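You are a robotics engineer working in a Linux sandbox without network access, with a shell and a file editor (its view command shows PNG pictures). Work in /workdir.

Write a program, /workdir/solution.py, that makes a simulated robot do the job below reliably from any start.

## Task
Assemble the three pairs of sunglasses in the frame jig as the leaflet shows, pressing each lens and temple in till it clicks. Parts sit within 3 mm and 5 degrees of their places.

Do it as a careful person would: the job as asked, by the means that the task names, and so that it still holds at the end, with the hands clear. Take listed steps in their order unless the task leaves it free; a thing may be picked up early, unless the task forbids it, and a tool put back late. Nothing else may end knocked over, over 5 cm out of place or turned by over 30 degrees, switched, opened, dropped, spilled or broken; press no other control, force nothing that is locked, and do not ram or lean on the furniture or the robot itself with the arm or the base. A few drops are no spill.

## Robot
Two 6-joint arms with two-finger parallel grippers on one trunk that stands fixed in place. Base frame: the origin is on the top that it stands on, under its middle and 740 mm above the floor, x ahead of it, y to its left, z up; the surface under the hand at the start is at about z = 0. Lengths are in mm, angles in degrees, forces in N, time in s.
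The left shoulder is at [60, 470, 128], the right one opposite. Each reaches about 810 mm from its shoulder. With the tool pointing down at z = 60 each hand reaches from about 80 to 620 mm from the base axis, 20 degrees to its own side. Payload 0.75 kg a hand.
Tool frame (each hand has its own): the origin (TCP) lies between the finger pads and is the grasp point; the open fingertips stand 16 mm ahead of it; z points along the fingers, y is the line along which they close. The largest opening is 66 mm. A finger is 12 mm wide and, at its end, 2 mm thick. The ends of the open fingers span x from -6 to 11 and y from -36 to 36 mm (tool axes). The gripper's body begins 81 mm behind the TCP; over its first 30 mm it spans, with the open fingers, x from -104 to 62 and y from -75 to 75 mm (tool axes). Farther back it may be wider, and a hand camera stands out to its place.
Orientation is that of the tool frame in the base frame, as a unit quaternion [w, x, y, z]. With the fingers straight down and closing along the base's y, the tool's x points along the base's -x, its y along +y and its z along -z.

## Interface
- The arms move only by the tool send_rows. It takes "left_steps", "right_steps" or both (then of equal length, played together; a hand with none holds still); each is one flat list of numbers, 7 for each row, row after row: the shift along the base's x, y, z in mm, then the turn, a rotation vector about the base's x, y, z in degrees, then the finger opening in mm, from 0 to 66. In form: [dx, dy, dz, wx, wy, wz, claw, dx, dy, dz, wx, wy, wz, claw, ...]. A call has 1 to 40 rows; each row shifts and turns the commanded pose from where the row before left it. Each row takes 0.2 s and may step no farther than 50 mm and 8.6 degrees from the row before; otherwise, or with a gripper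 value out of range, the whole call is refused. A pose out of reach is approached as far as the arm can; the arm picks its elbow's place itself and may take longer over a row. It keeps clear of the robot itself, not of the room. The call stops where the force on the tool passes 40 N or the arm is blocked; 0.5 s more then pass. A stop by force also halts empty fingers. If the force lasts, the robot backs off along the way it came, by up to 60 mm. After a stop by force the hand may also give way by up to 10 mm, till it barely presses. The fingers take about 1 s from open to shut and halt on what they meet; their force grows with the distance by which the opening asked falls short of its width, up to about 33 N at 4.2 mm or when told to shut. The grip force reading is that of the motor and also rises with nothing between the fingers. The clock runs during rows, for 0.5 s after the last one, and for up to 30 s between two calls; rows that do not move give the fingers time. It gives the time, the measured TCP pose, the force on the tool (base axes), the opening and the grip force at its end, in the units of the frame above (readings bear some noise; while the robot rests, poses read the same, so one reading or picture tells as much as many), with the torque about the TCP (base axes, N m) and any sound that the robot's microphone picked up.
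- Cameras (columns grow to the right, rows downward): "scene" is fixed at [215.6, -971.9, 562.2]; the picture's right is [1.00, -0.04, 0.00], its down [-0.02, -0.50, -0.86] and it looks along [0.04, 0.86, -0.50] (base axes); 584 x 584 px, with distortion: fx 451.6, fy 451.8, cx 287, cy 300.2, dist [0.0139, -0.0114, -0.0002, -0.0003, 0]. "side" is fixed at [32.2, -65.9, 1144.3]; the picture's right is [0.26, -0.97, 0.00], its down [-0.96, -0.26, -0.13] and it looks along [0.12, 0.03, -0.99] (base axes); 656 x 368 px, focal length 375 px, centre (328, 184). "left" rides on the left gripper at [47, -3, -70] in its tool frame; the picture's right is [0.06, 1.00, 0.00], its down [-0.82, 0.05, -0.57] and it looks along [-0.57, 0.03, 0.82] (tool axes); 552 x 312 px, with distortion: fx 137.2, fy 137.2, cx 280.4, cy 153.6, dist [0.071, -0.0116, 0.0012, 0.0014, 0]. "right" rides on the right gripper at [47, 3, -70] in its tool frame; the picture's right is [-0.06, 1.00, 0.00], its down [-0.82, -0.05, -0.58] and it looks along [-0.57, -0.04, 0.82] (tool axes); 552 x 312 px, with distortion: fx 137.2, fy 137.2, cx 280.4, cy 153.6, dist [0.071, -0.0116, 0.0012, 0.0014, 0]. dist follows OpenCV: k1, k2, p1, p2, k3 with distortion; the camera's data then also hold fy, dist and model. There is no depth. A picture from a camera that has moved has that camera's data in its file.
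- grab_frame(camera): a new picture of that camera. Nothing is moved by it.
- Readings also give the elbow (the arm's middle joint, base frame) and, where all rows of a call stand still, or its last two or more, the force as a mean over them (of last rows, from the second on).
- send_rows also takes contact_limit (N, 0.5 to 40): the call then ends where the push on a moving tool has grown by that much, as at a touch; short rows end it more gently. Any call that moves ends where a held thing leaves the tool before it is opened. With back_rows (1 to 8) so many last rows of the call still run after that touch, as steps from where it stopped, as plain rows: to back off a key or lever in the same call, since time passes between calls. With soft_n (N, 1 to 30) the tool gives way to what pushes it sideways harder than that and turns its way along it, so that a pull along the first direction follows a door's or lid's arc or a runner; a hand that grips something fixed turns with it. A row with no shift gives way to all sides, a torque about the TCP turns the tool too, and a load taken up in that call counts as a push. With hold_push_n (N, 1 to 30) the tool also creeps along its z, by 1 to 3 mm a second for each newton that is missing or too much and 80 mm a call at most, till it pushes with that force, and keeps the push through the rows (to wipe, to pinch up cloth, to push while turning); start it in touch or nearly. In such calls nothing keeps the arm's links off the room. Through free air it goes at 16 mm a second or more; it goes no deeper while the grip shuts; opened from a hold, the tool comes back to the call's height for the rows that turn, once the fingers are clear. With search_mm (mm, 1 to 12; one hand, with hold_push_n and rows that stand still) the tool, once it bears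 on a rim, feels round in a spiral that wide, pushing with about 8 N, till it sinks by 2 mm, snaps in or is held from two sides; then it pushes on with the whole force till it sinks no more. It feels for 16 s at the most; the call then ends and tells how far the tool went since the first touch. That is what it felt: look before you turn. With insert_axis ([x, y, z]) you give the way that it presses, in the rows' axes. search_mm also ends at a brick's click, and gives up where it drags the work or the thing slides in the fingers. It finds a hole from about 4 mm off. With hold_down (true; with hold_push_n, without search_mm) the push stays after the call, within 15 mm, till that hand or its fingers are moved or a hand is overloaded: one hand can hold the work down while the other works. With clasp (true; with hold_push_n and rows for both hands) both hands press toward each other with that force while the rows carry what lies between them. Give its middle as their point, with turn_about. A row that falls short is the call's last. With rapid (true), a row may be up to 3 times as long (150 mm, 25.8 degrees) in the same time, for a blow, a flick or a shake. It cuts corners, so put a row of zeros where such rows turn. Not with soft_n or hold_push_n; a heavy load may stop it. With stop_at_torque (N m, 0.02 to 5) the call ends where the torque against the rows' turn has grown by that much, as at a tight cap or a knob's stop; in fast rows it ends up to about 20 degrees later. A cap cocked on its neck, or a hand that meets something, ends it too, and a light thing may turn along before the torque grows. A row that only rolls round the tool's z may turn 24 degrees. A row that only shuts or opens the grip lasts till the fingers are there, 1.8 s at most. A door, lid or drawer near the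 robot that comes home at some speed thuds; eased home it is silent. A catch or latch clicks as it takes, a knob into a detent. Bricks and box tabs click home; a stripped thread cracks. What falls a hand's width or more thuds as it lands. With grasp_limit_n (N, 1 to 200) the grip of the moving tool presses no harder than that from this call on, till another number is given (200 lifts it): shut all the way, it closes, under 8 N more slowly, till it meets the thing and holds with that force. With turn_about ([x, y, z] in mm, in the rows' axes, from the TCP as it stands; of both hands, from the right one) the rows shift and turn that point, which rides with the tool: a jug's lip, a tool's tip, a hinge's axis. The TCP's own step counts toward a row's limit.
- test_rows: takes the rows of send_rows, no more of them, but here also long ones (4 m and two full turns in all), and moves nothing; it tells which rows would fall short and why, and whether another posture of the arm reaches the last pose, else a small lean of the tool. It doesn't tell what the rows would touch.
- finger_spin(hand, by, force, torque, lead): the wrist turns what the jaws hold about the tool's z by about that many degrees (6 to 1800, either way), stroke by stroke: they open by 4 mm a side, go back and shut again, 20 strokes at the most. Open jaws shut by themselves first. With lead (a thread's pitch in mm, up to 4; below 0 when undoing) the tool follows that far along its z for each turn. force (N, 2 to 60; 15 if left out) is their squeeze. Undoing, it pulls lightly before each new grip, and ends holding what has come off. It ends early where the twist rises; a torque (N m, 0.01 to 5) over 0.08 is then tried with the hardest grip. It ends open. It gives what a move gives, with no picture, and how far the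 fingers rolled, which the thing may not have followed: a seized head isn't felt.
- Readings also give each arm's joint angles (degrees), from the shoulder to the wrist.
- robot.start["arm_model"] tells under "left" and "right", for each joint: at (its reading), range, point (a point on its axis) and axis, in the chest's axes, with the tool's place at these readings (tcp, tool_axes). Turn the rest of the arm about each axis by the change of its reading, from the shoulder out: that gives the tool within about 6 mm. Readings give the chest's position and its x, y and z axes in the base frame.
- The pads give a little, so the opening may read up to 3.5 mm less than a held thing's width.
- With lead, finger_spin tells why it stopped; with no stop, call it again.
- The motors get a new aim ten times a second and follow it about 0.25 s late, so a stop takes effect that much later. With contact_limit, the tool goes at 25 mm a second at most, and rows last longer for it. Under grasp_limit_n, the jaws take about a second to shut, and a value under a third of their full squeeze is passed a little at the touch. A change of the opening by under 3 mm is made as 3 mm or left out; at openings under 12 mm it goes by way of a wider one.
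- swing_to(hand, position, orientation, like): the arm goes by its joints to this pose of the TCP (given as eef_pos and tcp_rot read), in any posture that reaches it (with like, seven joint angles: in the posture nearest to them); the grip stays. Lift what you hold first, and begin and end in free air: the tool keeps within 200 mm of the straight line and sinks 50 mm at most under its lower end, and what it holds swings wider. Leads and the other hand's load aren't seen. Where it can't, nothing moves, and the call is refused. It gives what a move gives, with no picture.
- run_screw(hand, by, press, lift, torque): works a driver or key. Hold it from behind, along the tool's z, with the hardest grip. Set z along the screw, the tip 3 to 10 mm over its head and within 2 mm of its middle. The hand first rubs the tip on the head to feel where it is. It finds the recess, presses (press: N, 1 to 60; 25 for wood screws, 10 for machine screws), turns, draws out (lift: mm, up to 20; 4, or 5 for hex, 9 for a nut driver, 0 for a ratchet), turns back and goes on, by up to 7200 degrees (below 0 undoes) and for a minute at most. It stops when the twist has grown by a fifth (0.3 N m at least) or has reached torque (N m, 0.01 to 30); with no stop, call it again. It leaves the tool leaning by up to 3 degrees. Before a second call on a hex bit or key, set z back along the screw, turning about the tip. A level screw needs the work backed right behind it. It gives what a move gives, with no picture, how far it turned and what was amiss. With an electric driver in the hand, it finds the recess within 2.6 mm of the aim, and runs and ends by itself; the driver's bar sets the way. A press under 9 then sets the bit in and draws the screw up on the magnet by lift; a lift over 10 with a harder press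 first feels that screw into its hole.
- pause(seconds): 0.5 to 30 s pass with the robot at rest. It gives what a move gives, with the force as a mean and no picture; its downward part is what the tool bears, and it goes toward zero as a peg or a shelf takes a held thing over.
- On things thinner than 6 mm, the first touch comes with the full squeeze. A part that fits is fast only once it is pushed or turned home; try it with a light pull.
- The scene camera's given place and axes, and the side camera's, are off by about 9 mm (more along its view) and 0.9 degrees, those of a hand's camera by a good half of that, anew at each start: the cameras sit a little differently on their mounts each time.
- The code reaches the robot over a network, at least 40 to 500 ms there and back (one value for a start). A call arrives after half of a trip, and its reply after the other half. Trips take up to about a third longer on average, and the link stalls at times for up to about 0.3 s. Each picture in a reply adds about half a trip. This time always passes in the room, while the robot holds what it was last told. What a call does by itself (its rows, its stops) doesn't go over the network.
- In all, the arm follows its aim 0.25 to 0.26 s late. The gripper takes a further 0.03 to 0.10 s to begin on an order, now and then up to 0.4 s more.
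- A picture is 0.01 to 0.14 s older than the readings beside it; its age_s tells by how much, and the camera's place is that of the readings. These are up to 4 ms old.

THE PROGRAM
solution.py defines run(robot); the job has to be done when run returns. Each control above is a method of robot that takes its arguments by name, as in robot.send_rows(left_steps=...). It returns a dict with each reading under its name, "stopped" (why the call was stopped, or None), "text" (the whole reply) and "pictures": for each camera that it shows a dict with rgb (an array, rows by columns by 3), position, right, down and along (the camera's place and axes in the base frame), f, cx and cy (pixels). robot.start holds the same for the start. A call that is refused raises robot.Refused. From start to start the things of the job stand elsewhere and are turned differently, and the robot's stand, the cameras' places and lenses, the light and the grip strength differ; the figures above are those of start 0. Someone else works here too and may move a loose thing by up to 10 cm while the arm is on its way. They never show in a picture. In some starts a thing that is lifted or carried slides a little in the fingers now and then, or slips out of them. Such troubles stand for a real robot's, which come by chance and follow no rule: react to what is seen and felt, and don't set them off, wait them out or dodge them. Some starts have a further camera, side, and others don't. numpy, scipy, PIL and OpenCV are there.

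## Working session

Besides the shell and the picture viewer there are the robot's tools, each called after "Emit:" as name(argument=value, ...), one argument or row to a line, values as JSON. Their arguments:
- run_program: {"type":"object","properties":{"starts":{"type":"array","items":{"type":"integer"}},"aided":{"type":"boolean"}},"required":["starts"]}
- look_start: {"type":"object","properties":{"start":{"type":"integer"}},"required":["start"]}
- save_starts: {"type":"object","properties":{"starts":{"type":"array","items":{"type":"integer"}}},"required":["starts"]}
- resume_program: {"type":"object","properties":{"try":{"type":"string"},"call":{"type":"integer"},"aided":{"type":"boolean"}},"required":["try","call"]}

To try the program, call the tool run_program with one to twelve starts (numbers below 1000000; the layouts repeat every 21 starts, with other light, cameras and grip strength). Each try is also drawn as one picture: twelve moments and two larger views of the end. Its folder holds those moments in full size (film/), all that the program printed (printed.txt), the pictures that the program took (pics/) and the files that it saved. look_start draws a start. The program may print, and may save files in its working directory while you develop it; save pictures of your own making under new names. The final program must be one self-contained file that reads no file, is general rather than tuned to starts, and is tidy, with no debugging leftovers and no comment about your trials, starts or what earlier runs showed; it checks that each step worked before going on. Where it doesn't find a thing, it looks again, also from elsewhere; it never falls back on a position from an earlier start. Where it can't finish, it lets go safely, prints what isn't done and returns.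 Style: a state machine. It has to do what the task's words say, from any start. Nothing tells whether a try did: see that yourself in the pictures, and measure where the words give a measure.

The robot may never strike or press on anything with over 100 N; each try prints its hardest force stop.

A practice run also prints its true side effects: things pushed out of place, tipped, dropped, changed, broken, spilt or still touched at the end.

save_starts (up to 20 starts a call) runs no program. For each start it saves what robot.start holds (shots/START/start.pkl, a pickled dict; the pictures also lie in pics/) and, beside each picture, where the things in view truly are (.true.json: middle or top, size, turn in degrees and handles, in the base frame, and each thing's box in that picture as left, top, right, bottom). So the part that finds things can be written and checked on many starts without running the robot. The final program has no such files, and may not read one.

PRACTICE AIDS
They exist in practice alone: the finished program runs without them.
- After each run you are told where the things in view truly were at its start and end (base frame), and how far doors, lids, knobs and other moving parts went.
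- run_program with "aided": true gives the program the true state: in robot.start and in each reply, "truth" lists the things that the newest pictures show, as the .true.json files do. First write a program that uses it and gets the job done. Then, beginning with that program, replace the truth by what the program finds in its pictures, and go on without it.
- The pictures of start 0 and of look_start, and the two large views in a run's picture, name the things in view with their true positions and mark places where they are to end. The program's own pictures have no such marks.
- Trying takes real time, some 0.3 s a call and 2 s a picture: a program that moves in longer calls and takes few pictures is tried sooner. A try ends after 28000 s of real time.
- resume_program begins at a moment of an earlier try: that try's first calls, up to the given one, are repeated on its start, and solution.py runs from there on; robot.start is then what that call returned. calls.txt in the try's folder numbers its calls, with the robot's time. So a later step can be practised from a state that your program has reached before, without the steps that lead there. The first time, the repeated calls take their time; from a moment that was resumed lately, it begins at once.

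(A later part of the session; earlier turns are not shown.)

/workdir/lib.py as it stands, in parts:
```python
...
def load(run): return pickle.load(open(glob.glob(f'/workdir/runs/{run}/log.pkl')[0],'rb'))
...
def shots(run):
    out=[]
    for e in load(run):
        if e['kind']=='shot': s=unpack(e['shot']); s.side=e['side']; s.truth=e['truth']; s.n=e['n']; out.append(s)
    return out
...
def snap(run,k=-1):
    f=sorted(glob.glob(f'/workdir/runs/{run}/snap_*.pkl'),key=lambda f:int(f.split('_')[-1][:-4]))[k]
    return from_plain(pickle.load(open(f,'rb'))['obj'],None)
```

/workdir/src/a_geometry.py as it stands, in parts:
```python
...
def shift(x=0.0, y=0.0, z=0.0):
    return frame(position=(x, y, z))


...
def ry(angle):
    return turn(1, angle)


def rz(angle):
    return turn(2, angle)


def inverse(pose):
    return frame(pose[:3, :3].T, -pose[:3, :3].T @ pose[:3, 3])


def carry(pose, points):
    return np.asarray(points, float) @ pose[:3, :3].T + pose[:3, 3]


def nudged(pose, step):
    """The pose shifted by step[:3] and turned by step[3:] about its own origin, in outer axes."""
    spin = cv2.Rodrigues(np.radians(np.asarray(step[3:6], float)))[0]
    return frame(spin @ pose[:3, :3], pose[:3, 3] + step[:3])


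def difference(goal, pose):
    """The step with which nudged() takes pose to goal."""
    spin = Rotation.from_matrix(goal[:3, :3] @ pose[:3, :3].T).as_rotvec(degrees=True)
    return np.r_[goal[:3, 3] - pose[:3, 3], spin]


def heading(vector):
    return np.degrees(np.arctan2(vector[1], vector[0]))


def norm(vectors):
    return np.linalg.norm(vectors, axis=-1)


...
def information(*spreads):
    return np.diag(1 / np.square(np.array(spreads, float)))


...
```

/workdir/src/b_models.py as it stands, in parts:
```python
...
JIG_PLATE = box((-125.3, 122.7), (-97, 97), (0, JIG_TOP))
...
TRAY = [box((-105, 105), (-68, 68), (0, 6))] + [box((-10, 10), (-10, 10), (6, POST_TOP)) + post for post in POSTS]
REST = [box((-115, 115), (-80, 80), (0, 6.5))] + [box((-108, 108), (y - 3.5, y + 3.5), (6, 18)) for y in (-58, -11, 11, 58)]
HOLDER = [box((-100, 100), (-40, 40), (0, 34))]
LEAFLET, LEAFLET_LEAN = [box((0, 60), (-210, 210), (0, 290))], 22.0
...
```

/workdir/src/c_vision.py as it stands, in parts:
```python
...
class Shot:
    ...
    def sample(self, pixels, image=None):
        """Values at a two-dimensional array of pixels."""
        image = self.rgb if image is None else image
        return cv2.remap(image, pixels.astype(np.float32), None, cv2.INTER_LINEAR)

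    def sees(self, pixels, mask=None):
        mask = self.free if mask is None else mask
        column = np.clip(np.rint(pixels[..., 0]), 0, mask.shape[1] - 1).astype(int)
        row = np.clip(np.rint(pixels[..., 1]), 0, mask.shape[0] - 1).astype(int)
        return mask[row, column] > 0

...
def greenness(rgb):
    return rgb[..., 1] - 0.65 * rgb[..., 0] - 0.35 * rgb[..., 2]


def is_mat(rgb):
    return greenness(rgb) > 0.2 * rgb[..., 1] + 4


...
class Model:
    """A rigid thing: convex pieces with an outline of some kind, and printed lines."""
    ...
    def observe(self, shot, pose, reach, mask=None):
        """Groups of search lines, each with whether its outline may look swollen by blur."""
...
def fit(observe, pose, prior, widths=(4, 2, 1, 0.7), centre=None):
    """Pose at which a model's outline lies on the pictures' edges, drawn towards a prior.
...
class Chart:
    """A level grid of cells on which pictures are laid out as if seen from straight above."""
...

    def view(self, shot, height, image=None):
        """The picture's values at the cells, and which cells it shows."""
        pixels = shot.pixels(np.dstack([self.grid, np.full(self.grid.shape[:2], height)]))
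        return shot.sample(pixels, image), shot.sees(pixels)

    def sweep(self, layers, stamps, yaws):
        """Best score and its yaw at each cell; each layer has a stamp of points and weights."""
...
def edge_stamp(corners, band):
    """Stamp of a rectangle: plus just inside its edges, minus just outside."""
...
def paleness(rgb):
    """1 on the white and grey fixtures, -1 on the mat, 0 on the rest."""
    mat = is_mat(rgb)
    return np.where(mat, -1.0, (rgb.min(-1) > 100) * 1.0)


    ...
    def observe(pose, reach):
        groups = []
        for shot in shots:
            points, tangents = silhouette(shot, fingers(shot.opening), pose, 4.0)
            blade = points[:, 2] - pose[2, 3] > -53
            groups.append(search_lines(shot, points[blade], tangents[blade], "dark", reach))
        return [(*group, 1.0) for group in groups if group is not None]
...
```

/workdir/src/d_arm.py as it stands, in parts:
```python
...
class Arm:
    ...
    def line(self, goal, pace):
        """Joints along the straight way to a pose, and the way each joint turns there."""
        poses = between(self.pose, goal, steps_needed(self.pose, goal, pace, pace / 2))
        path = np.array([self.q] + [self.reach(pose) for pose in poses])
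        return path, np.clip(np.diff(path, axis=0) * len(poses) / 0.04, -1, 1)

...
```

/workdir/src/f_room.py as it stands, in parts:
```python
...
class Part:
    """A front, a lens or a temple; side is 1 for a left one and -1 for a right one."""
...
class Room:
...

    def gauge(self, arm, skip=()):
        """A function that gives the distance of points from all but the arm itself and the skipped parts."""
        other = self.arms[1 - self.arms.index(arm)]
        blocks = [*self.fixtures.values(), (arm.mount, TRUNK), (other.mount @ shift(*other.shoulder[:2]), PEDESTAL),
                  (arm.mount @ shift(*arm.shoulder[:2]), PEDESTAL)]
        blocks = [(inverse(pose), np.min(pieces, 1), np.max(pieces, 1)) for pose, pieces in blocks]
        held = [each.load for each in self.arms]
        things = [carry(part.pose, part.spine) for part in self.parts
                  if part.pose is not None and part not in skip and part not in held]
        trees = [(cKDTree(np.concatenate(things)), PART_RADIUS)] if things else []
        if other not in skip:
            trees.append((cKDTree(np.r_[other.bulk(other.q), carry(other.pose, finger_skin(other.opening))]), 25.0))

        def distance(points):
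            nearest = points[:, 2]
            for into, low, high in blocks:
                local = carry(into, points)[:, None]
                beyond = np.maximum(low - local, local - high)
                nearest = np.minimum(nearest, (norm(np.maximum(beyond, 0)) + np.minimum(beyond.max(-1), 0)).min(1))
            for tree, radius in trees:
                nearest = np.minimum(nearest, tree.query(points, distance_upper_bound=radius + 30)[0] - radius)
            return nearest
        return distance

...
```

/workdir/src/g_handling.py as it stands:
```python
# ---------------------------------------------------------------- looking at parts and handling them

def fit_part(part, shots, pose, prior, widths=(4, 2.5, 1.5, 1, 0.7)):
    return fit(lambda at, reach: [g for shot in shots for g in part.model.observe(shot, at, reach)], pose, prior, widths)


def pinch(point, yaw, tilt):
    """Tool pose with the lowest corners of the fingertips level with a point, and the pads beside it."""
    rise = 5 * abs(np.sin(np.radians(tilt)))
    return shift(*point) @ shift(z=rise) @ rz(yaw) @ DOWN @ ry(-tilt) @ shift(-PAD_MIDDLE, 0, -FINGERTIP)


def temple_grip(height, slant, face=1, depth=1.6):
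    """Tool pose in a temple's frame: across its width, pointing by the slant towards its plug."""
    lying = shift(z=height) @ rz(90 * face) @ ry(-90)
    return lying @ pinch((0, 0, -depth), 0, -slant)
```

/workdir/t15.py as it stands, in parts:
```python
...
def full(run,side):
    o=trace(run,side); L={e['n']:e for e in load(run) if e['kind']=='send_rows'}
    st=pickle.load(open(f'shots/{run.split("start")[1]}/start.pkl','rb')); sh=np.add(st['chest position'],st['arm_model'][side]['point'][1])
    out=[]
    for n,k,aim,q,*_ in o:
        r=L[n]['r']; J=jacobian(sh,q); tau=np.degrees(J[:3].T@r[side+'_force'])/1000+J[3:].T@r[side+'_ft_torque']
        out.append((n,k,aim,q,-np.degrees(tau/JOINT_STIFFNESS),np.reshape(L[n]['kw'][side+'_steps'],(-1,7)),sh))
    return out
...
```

View /workdir/v/a.png

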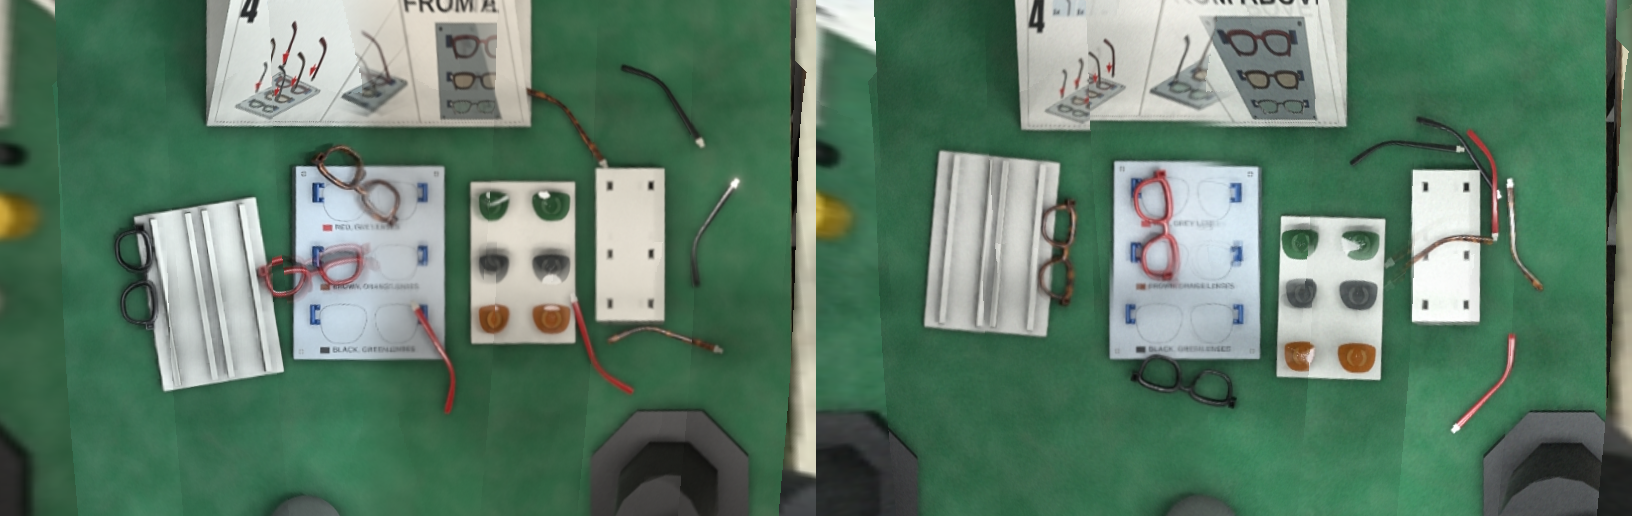

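```bash
cd /workdir; git init -q 2>/dev/null; printf 'runs\nshots\nv\npics\nstart0\n__pycache__\n*.pkl\n' > .gitignore; git add -A >/dev/null 2>&1; git -c user.name=a -c user.email=a@b commit -qm wip 2>&1 | tail -1
cat > src/g_finding.py <<'E'
# ---------------------------------------------------------------- finding the fixtures and the parts

WORKPLACE = (-330, 340), (-580, 470)
FIXTURES = {"rest": (REST, 1), "tray": (TRAY, -1), "holder": (HOLDER, -1)}


def blend(chart, shots, height, images):
    """Mean of the images' values at the cells, near cameras counting more; 0 where none sees the cell."""
    total, weights = 0, 1e-3
    for shot, image in zip(shots, images):
        values, seen = chart.view(shot, height, image)
        weight = seen * (300 / norm(chart.points(height) - shot.pose[:3, 3])) ** 6
        total, weights = total + weight * values, weights + weight
    return total / weights


def covered(points, pose, corners, margin):
    """Whether points lie over a box, seen from above."""
    local = carry(inverse(pose), points)[..., :2]
    return ((local > corners[:, :2].min(0) - margin) & (local < corners[:, :2].max(0) + margin)).all(-1)


def find_fixtures(shots):
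    """The leaflet, the front rest, the lens tray and the temple holder, as far as they are seen."""
    chart, pale = Chart(*WORKPLACE, 3.0), [np.float32(paleness(shot.rgb)) for shot in shots]
    cells = chart.points(0)
    taken = covered(cells, np.eye(4), JIG_PLATE, 2)
    points, weights = edge_stamp(LEAFLET[0] * [2, 1, 1], 12)
    foot = points[:, 0] < 30
    score, yaw = chart.sweep([blend(chart, shots, 0, pale) * ~taken], [(points[foot], weights[foot])], np.arange(-20, 21))
    _, pose = chart.peaks(np.where(cells[..., 0] > JIG_PLATE[:, 0].max(), score, -1), yaw, 1, 30)[0]
    found = {"leaflet": (pose @ ry(LEAFLET_LEAN), LEAFLET)}
    taken |= covered(cells, pose, LEAFLET[0] * [9, 1.1, 1], 2)
    for name, (pieces, side) in FIXTURES.items():
        layer = np.where(taken, -1, blend(chart, shots, pieces[0][:, 2].max(), pale))
        score, yaw = chart.sweep([layer], [edge_stamp(pieces[0], 9)], np.arange(-90, 90, 2))
        score, pose = chart.peaks(np.where(side * cells[..., 1] > 0, score, -1), yaw, 1, 30)[0]
        if score > 0.4:
            found[name] = fit_fixture(pieces, shots, pose).pose, pieces
            taken |= covered(cells, found[name][0], pieces[0], 2)
    return found


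def fit_fixture(pieces, shots, pose):
    plate = Model(pieces[:1], "pale", spacing=6.0)
    return fit(lambda at, reach: [group for shot in shots for group in plate.observe(shot, at, reach)],
               pose, information(10, 10, 0.01, 0.01, 0.01, 5), (4, 3, 2, 1))


def darkness(shot, distance, width=20.0):
    """How much darker, or less green, each pixel is than the ground within some width around it."""
    rgb = cv2.GaussianBlur(shot.rgb, None, 0.6)
    kernel = cv2.getStructuringElement(cv2.MORPH_ELLIPSE, (2 * int(width * shot.focal[0] / distance / 2) + 3,) * 2)
    light, green = rgb[..., 1].copy(), greenness(rgb)
    ground_light, ground_green = (cv2.morphologyEx(image, cv2.MORPH_CLOSE, kernel) for image in (light, green))
    darker = 1.5 * (1 - light / (ground_light + 1)) * ~is_mat(rgb)
    faded = 1.2 * (1 - green / np.maximum(ground_green, 1)) * (ground_green > 0.12 * ground_light + 4)
    return np.float32(np.clip(np.maximum(darker, faded), 0, 1))


def showing(shots, points, count=4):
    """The pictures that show most of the points from near by."""
    worth = [shot.sees(shot.pixels(points)).mean() / norm(points.mean(0) - shot.pose[:3, 3]) for shot in shots]
    return [shots[k] for k in np.argsort(worth)[::-1][:count] if worth[k] > 0.35 * max(worth)]


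def seek(part, shots, pose, spreads, floor=None, rounds=9):
    """Coarse pose at which a part's middle line runs on dark things, by a narrowing random search."""
    random, middle = np.random.default_rng(0), carry(pose, part.spine).mean(0)
    arms = carry(pose, part.spine) - middle
    images = [darkness(shot, norm(middle - shot.pose[:3, 3])) for shot in shots]
    scales = [shot.focal[0] / norm(middle - shot.pose[:3, 3]) for shot in shots]
    mean, covariance = np.zeros(6), np.diag(np.square(spreads))
    for blur in np.geomspace(4.0, 1.5, rounds):
        steps = random.multivariate_normal(mean, covariance, 500)
        points = arms @ Rotation.from_rotvec(steps[:, 3:], degrees=True).as_matrix().transpose(0, 2, 1) + (middle + steps[:, :3])[:, None]
        total, count = 0, 1.0
        for shot, image, scale in zip(shots, images, scales):
            pixels = shot.pixels(points)
            seen = shot.sees(pixels)
            total = total + (shot.sample(pixels, cv2.GaussianBlur(image, None, blur * scale)) * seen).sum(1)
            count = count + seen.sum(1)
        score = total / count - 0.002 * norm(steps / spreads) ** 2
        if floor is not None:
            score -= 0.01 * np.abs((points[..., 2] - floor(points)).min(1) - 2.5)
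        best = steps[np.argsort(-score)[:40]]
        mean, covariance = best.mean(0), np.cov((best - mean).T, ddof=0) * 1.2 + np.outer(best.mean(0) - mean, best.mean(0) - mean)
    return shift(*middle) @ nudged(np.eye(4), mean) @ shift(*-middle) @ pose, float(np.median(np.sort(total / count)[-40:]))


def fit_part(part, shots, pose, prior, widths=(4, 2.5, 1.5, 1, 0.7)):
    return fit(lambda at, reach: [g for shot in shots for g in part.model.observe(shot, at, reach)], pose, prior, widths)


def lying(side, face):
    """Pose of a temple that lies along x on level ground; face is 1 where its left face is underneath."""
    return shift(-70, 0, 2.5) @ ry(90) @ rz(-90 * face) @ rz(-15 * side)


def tints(part, shots, pose):
    """Colours along a part's middle line."""
    points = carry(pose, part.spine[part.spine[:, 2] > 16] if part.kind == "temple" else part.spine)
    pixels = [shot.pixels(points) for shot in shots]
    return np.concatenate([shot.sample(where[None])[0][shot.sees(where)] for shot, where in zip(shots, pixels)])


def spot_parts(shots, floor, kinds=("front", "temple")):
    """Everything in the pictures that looks like a front or a temple, the likeliest first."""
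    chart, images = Chart(*WORKPLACE, 2.0), [darkness(shot, 300) for shot in shots]
    heights = (3, 12, 22, 36)
    ground = floor(chart.points(0))
    layers = [cv2.GaussianBlur(blend(chart, shots, height, images), None, 0.8) * (ground < 60) for height in heights]
    shapes = [(Part("front", None), np.eye(4), 8), (Part("temple", None, -1), lying(-1, 1), 12), (Part("temple", None, -1), lying(-1, -1), 12)]
    spotted = []
    for shape, rest, count in shapes:
        if shape.kind not in kinds:
            continue
        points = carry(rest, shape.spine)[:, :2]
        peaks = [(score, shift(z=height - 3) @ pose) for height, layer in zip(heights, layers)
                 for score, pose in chart.peaks(*chart.sweep([layer], [(points, 1 / len(points))], np.arange(0, 360, 5)), count, 14)]
        tried = []
        for score, pose in sorted(peaks, key=lambda peak: -peak[0]):
            if score < 0.25 or any(norm(difference(pose, other) * [1, 1, 0, 0, 0, 1]) < 20 for other in tried):
                continue
            tried.append(pose)
            near = showing(shots, carry(pose @ rest, shape.spine))
            coarse, dark = seek(shape, near, pose @ rest, np.array([6, 6, 8, 8, 8, 5.0]), floor)
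            found = fit_part(shape, near, coarse, information(4, 4, 4, 5, 5, 5), (1.5, 1, 0.7))
            part = Part(shape.kind, None, shape.side, found.pose)
            part.score, part.dark, part.peak, part.tints = found.score, dark, score, tints(shape, near, found.pose)
            spotted.append(part)
    return sorted(spotted, key=lambda part: -part.score * part.dark)
E
python - <<'E'
s=open('/workdir/src/c_vision.py').read()
s=s.replace('''    def view(self, shot, height, image=None):''','''    def points(self, height):
        return np.dstack([self.grid, np.full(self.grid.shape[:2], height)])

    def view(self, shot, height, image=None):''').replace("shot.pixels(np.dstack([self.grid, np.full(self.grid.shape[:2], height)]))","shot.pixels(self.points(height))")
open('/workdir/src/c_vision.py','w').write(s)
s=open('/workdir/src/f_room.py').read()
s=s.replace('''    def gauge(self''','''    def relief(self):
        """A function that gives the height of the fixtures under points."""
        chart = Chart(*WORKPLACE, 2.0)
        cells, heights = chart.points(0), np.zeros(chart.grid.shape[:2])
        for name, (pose, pieces) in self.fixtures.items():
            for piece in pieces:
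                if name == "leaflet":
                    pose, piece = pose @ ry(-LEAFLET_LEAN), piece * [9, 1, 1]
                heights = np.maximum(heights, covered(cells, pose, piece, 0) * piece[:, 2].max())

        def floor(points):
            index = np.clip(np.rint((points[..., :2] - chart.grid[0, 0]) / chart.cell), 0, np.subtract(heights.shape, 1))
            return heights[tuple(np.moveaxis(index.astype(int), -1, 0))]
        return floor

    def gauge(self''')
open('/workdir/src/f_room.py','w').write(s)
s=open('/workdir/src/g_handling.py').read()
a=s.index('def fit_part'); b=s.index('def pinch')
open('/workdir/src/h_handling.py','w').write(s[:a]+s[b:])
import os; os.remove('/workdir/src/g_handling.py')
E
cat > t17.py <<'E'
from lib import *
import sys,json
def truth(run):
    k=run.split('start')[1]
    return {t['name']:t for f in glob.glob(f'shots/{k}/pics/000_*.true.json') for t in json.load(open(f))['things']}
if __name__=='__main__':
  for run in sys.argv[1:]:
    room,S=snap(run); t=time.time(); room.fixtures.update(find_fixtures(S)); print(run,{k:difference(v[0],np.eye(4))[[0,1,5]].round().tolist() for k,v in room.fixtures.items()},time.time()-t)
    t=time.time(); P=spot_parts(S,room.relief()); print(len(P),time.time()-t); T=truth(run)
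    for p in P[:22]:
        c=np.concatenate(p.model.pieces); c=carry(p.pose,(c.min(0)+c.max(0))/2); d={n:norm(carry(room.arms[1].mount,t['centre'])-c) for n,t in T.items() if p.kind in n and 'rest' not in n and 'holder' not in n}; n=min(d,key=d.get)
        print(f'{p.kind:6} {p.peak:.2f} {p.dark:.2f} {p.score:.2f}',c.round(),round(heading(p.pose[:3,2 if p.kind=="temple" else 0])),np.median(p.tints,0).round(),n[:12],round(d[n]))
E
python t17.py 013_start8 013_start12
```

```text
bash: line 111: git: command not found
013_start8 {'jig': [0.0, 0.0, 0.0], 'leaflet': [174.0, 2.0, 1.0], 'rest': [23.0, 251.0, -5.0], 'tray': [-47.0, -189.0, -2.0], 'holder': [19.0, -342.0, -0.0]} 2.0758841037750244
55 14.212395906448364
temple 0.90 0.95 0.91 [-157. -388.    2.] -45 [188.  87.  70.] red left-han 6
front  0.67 0.72 0.91 [-155.   -1.   11.] 164 [42. 53. 49.] black sungla 9
temple 0.46 0.81 0.80 [-148. -394.    4.] -39 [123.  86.  72.] red left-han 16
temple 0.77 0.73 0.89 [  11. -329.   36.] -55 [105.  80.  61.] brown right- 9
temple 0.72 0.70 0.90 [ 100. -386.    2.] 1 [179.  65.  65.] red right-ha 9
temple 0.70 0.73 0.86 [ 137. -354.    3.] 33 [54. 61. 57.] black left-h 9
temple 0.87 0.72 0.85 [  35. -441.    2.] -178 [155. 114.  93.] brown left-h 7
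front  0.71 0.78 0.76 [ 14. 165.  11.] -95 [84. 68. 57.] brown sungla 11
temple 0.70 0.80 0.74 [-121. -407.    9.] 170 [167. 104.  83.] red left-han 46
temple 0.57 0.79 0.73 [-122. -407.    7.] 171 [120.  87.  72.] red left-han 44
front  0.57 0.72 0.75 [40. 46. 20.] -82 [150.  71.  75.] red sunglass 12
temple 0.64 0.67 0.76 [ 105. -375.    1.] -145 [111.  70.  69.] red right-ha 8
temple 0.63 0.62 0.76 [  23. -368.   36.] 88 [106.  88.  70.] brown right- 51
temple 0.75 0.58 0.81 [ 137. -288.    2.] 84 [37. 54. 44.] black right- 10
temple 0.72 0.78 0.60 [-178. -368.    5.] 138 [166. 108.  90.] red left-han 24
temple 0.68 0.69 0.65 [ 152. -350.    5.] -111 [71. 66. 63.] black left-h 19
temple 0.44 0.74 0.60 [-173. -417.    2.] -44 [109. 104.  77.] red left-han 37
temple 0.60 0.61 0.68 [ -11. -296.   40.] 124 [94. 76. 62.] brown right- 30
temple 0.69 0.68 0.60 [ -9. 165.   6.] 177 [62. 71. 56.] black right- 467
temple 0.76 0.64 0.62 [ 105. -396.   -2.] -146 [138.  73.  65.] red right-ha 20
temple 0.56 0.56 0.70 [ 129. -248.    3.] -59 [38. 52. 45.] black right- 32
temple 0.69 0.66 0.58 [ 32. 161.   5.] -7 [75. 78. 58.] black right- 452
013_start12 {'jig': [0.0, 0.0, 0.0], 'leaflet': [177.0, 2.0, -1.0], 'rest': [-42.0, 209.0, 9.0], 'tray': [-1.0, -200.0, 0.0], 'holder': [20.0, -342.0, 0.0]} 1.928318977355957
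66 15.252219915390015
temple 0.48 0.88 0.96 [ 204. -381.    2.] 32 [34. 37. 33.] black right- 5
temple 0.83 0.89 0.94 [ 204. -381.    2.] 32 [34. 37. 33.] black right- 5
front  0.44 0.81 0.95 [102.  14.  16.] 144 [83. 69. 61.] brown sungla 5
front  0.77 0.80 0.94 [102.  14.  16.] 144 [83. 69. 61.] brown sungla 5
temple 0.46 0.81 0.89 [-110. -302.    4.] -161 [123.  54.  46.] red right-ha 5
temple 0.74 0.79 0.91 [-109. -302.    4.] -161 [123.  54.  45.] red right-ha 5
temple 0.79 0.77 0.88 [ 173. -254.    4.] 33 [69. 50. 33.] brown right- 4
temple 0.43 0.73 0.88 [ 174. -254.    5.] 33 [69. 51. 34.] brown right- 4
front  0.66 0.72 0.89 [-18.  76.  21.] 11 [156.  81.  86.] red sunglass 5
temple 0.70 0.73 0.85 [-130.  -82.   11.] -151 [154.  68.  66.] red left-han 4
temple 0.74 0.73 0.85 [-108. -383.    3.] 71 [73. 68. 50.] brown left-h 5
front  0.73 0.66 0.91 [-20. 304.  11.] -85 [38. 48. 41.] black sungla 6
temple 0.56 0.75 0.66 [-136. -320.    1.] 51 [109.  56.  47.] red right-ha 31
temple 0.60 0.68 0.71 [-164.  -90.    6.] -6 [143.  71.  66.] red left-han 35
temple 0.69 0.76 0.60 [-128. -311.    2.] 48 [108.  59.  48.] red right-ha 19
temple 0.55 0.58 0.76 [-23. 292.   8.] -5 [60. 64. 57.] red left-han 389
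temple 0.45 0.61 0.66 [12. 96. 19.] 104 [153.  84.  90.] red left-han 228
temple 0.63 0.72 0.53 [ 170. -402.    5.] -147 [38. 39. 36.] black right- 38
temple 0.54 0.55 0.69 [-11. 293.   9.] -161 [64. 69. 62.] red left-han 393
temple 0.65 0.65 0.56 [ 154. -267.    1.] -143 [67. 56. 37.] brown right- 21
temple 0.61 0.59 0.59 [ -92. -436.    3.] -110 [67. 76. 53.] brown left-h 57
temple 0.54 0.60 0.58 [-12.  80.  26.] 92 [136.  85.  91.] red left-han 201
```

```bash
cd /workdir; python - <<'E'
s=open('/workdir/src/g_finding.py').read()
s=s.replace('''    return sorted(spotted, key=lambda part: -part.score * part.dark)
''','''    distinct = []
    for part in sorted(spotted, key=lambda part: -part.score * part.dark):
        if overlap(part, distinct) < 0.45:
            distinct.append(part)
    return distinct


def overlap(part, others):
    """Share of a part that lies where others lie, seen from above."""
    if not others:
        return 0.0
    tree = cKDTree(np.concatenate([carry(other.pose, other.spine) for other in others]) * [1, 1, 0.3])
    return np.mean(tree.query(carry(part.pose, part.spine) * [1, 1, 0.3])[0] < 6)
''')
open('/workdir/src/g_finding.py','w').write(s)
E
sed -i 's/P\[:22\]/P[:12]/' t17.py; (python t17.py 013_start8 013_start12 > /tmp/a.txt &  python t17.py 013_start15 013_start20 > /tmp/b.txt; wait); cat /tmp/a.txt /tmp/b.txt
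```

```text
013_start8 {'jig': [0.0, 0.0, 0.0], 'leaflet': [174.0, 2.0, 1.0], 'rest': [23.0, 251.0, -5.0], 'tray': [-47.0, -189.0, -2.0], 'holder': [19.0, -342.0, -0.0]} 2.1970298290252686
16 14.085682392120361
temple 0.90 0.95 0.91 [-157. -388.    2.] -45 [188.  87.  70.] red left-han 6
front  0.67 0.72 0.91 [-155.   -1.   11.] 164 [42. 53. 49.] black sungla 9
temple 0.77 0.73 0.89 [  11. -329.   36.] -55 [105.  80.  61.] brown right- 9
temple 0.72 0.70 0.90 [ 100. -386.    2.] 1 [179.  65.  65.] red right-ha 9
temple 0.70 0.73 0.86 [ 137. -354.    3.] 33 [54. 61. 57.] black left-h 9
temple 0.87 0.72 0.85 [  35. -441.    2.] -178 [155. 114.  93.] brown left-h 7
front  0.71 0.78 0.76 [ 14. 165.  11.] -95 [84. 68. 57.] brown sungla 11
front  0.57 0.72 0.75 [40. 46. 20.] -82 [150.  71.  75.] red sunglass 12
temple 0.75 0.58 0.81 [ 137. -288.    2.] 84 [37. 54. 44.] black right- 10
temple 0.59 0.37 0.53 [  30. -414.   21.] -174 [ 99. 114.  85.] brown left-h 28
front  0.39 0.39 0.36 [-39. 198.  20.] 28 [118. 116. 112.] brown sungla 52
front  0.42 0.38 0.37 [  29. -377.   39.] 19 [105. 105.  82.] black sungla 428
013_start12 {'jig': [0.0, 0.0, 0.0], 'leaflet': [177.0, 2.0, -1.0], 'rest': [-42.0, 209.0, 9.0], 'tray': [-1.0, -200.0, 0.0], 'holder': [20.0, -342.0, 0.0]} 1.8863272666931152
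19 15.108466863632202
temple 0.48 0.88 0.96 [ 204. -381.    2.] 32 [34. 37. 33.] black right- 5
front  0.44 0.81 0.95 [102.  14.  16.] 144 [83. 69. 61.] brown sungla 5
temple 0.46 0.81 0.89 [-110. -302.    4.] -161 [123.  54.  46.] red right-ha 5
temple 0.79 0.77 0.88 [ 173. -254.    4.] 33 [69. 50. 33.] brown right- 4
front  0.66 0.72 0.89 [-18.  76.  21.] 11 [156.  81.  86.] red sunglass 5
temple 0.70 0.73 0.85 [-130.  -82.   11.] -151 [154.  68.  66.] red left-han 4
temple 0.74 0.73 0.85 [-108. -383.    3.] 71 [73. 68. 50.] brown left-h 5
front  0.73 0.66 0.91 [-20. 304.  11.] -85 [38. 48. 41.] black sungla 6
temple 0.76 0.44 0.79 [  37. -451.    7.] 147 [ 98. 102.  97.] black left-h 4
front  0.38 0.45 0.74 [ -60. -588.   22.] -73 [56. 60. 57.] brown sungla 622
temple 0.65 0.46 0.66 [ -62. -591.   17.] -171 [59. 62. 57.] black left-h 171
temple 0.44 0.41 0.73 [-75. 281.  10.] 9 [92. 96. 88.] red left-han 367
013_start15 {'jig': [0.0, 0.0, 0.0], 'leaflet': [159.0, -4.0, 3.0], 'rest': [-37.0, 232.0, 2.0], 'tray': [-0.0, -200.0, 0.0], 'holder': [20.0, -342.0, 0.0]} 2.2165627479553223
19 15.217162847518921
temple 0.94 0.96 0.93 [-154.  -62.    2.] -119 [127.  71.  62.] red left-han 5
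front  0.81 0.88 0.96 [-21. -37.  17.] -7 [34. 34. 33.] black sungla 6
temple 0.87 0.83 0.96 [ 152. -434.    2.] 164 [131.  39.  35.] red right-ha 10
temple 0.81 0.81 0.93 [  29. -323.   38.] -99 [37. 35. 31.] black right- 6
temple 0.81 0.76 0.91 [-213. -237.    4.] 129 [20. 27. 19.] black left-h 5
temple 0.96 0.72 0.93 [ 107. -480.    4.] -161 [60. 56. 38.] brown right- 9
front  0.85 0.77 0.87 [-199.  124.    9.] -60 [108.  48.  43.] red sunglass 6
front  0.61 0.67 0.91 [-24. 315.  17.] -132 [57. 43. 31.] brown sungla 9
temple 0.54 0.73 0.82 [ 175. -306.    6.] -133 [54. 45. 27.] brown left-h 8
temple 0.70 0.75 0.62 [ 171. -440.   16.] -6 [80. 53. 40.] red right-ha 27
temple 0.53 0.57 0.67 [-35. 273.  38.] -4 [63. 53. 42.] red left-han 360
temple 0.51 0.49 0.58 [-24. 270.  28.] 149 [74. 64. 52.] red left-han 360
013_start20 {'jig': [0.0, 0.0, 0.0], 'leaflet': [177.0, -1.0, 1.0], 'rest': [-18.0, 245.0, 10.0], 'tray': [-13.0, -203.0, -3.0], 'holder': [19.0, -342.0, 0.0]} 1.8778321743011475
19 13.543299436569214
temple 0.96 0.96 0.93 [-157. -228.    1.] 55 [160.  79.  67.] red right-ha 8
temple 0.64 0.88 0.95 [129. -90.   1.] 72 [105.  95.  76.] brown left-h 9
temple 0.93 0.86 0.95 [ 196. -306.    3.] -105 [93. 83. 59.] brown right- 7
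front  0.66 0.78 0.93 [-168.   55.   11.] -127 [43. 51. 44.] black sungla 8
front  0.81 0.81 0.90 [ 64. 152.   8.] 82 [86. 71. 53.] brown sungla 8
temple 0.82 0.79 0.82 [ -86. -358.   12.] -102 [141.  74.  60.] red left-han 10
temple 0.68 0.61 0.88 [-110. -318.    6.] -144 [39. 53. 41.] black right- 6
front  0.86 0.62 0.84 [102. 337.  10.] -118 [125.  57.  49.] red sunglass 9
temple 0.80 0.47 0.93 [  79. -427.    6.] -4 [68. 95. 73.] black left-h 7
front  0.42 0.37 0.62 [ -52. -594.   22.] 66 [63. 64. 54.] black sungla 662
front  0.37 0.46 0.45 [ 59. 324.  29.] 163 [115.  64.  53.] red sunglass 42
temple 0.60 0.37 0.46 [ -64. -597.   13.] -167 [81. 80. 64.] black left-h 224
```

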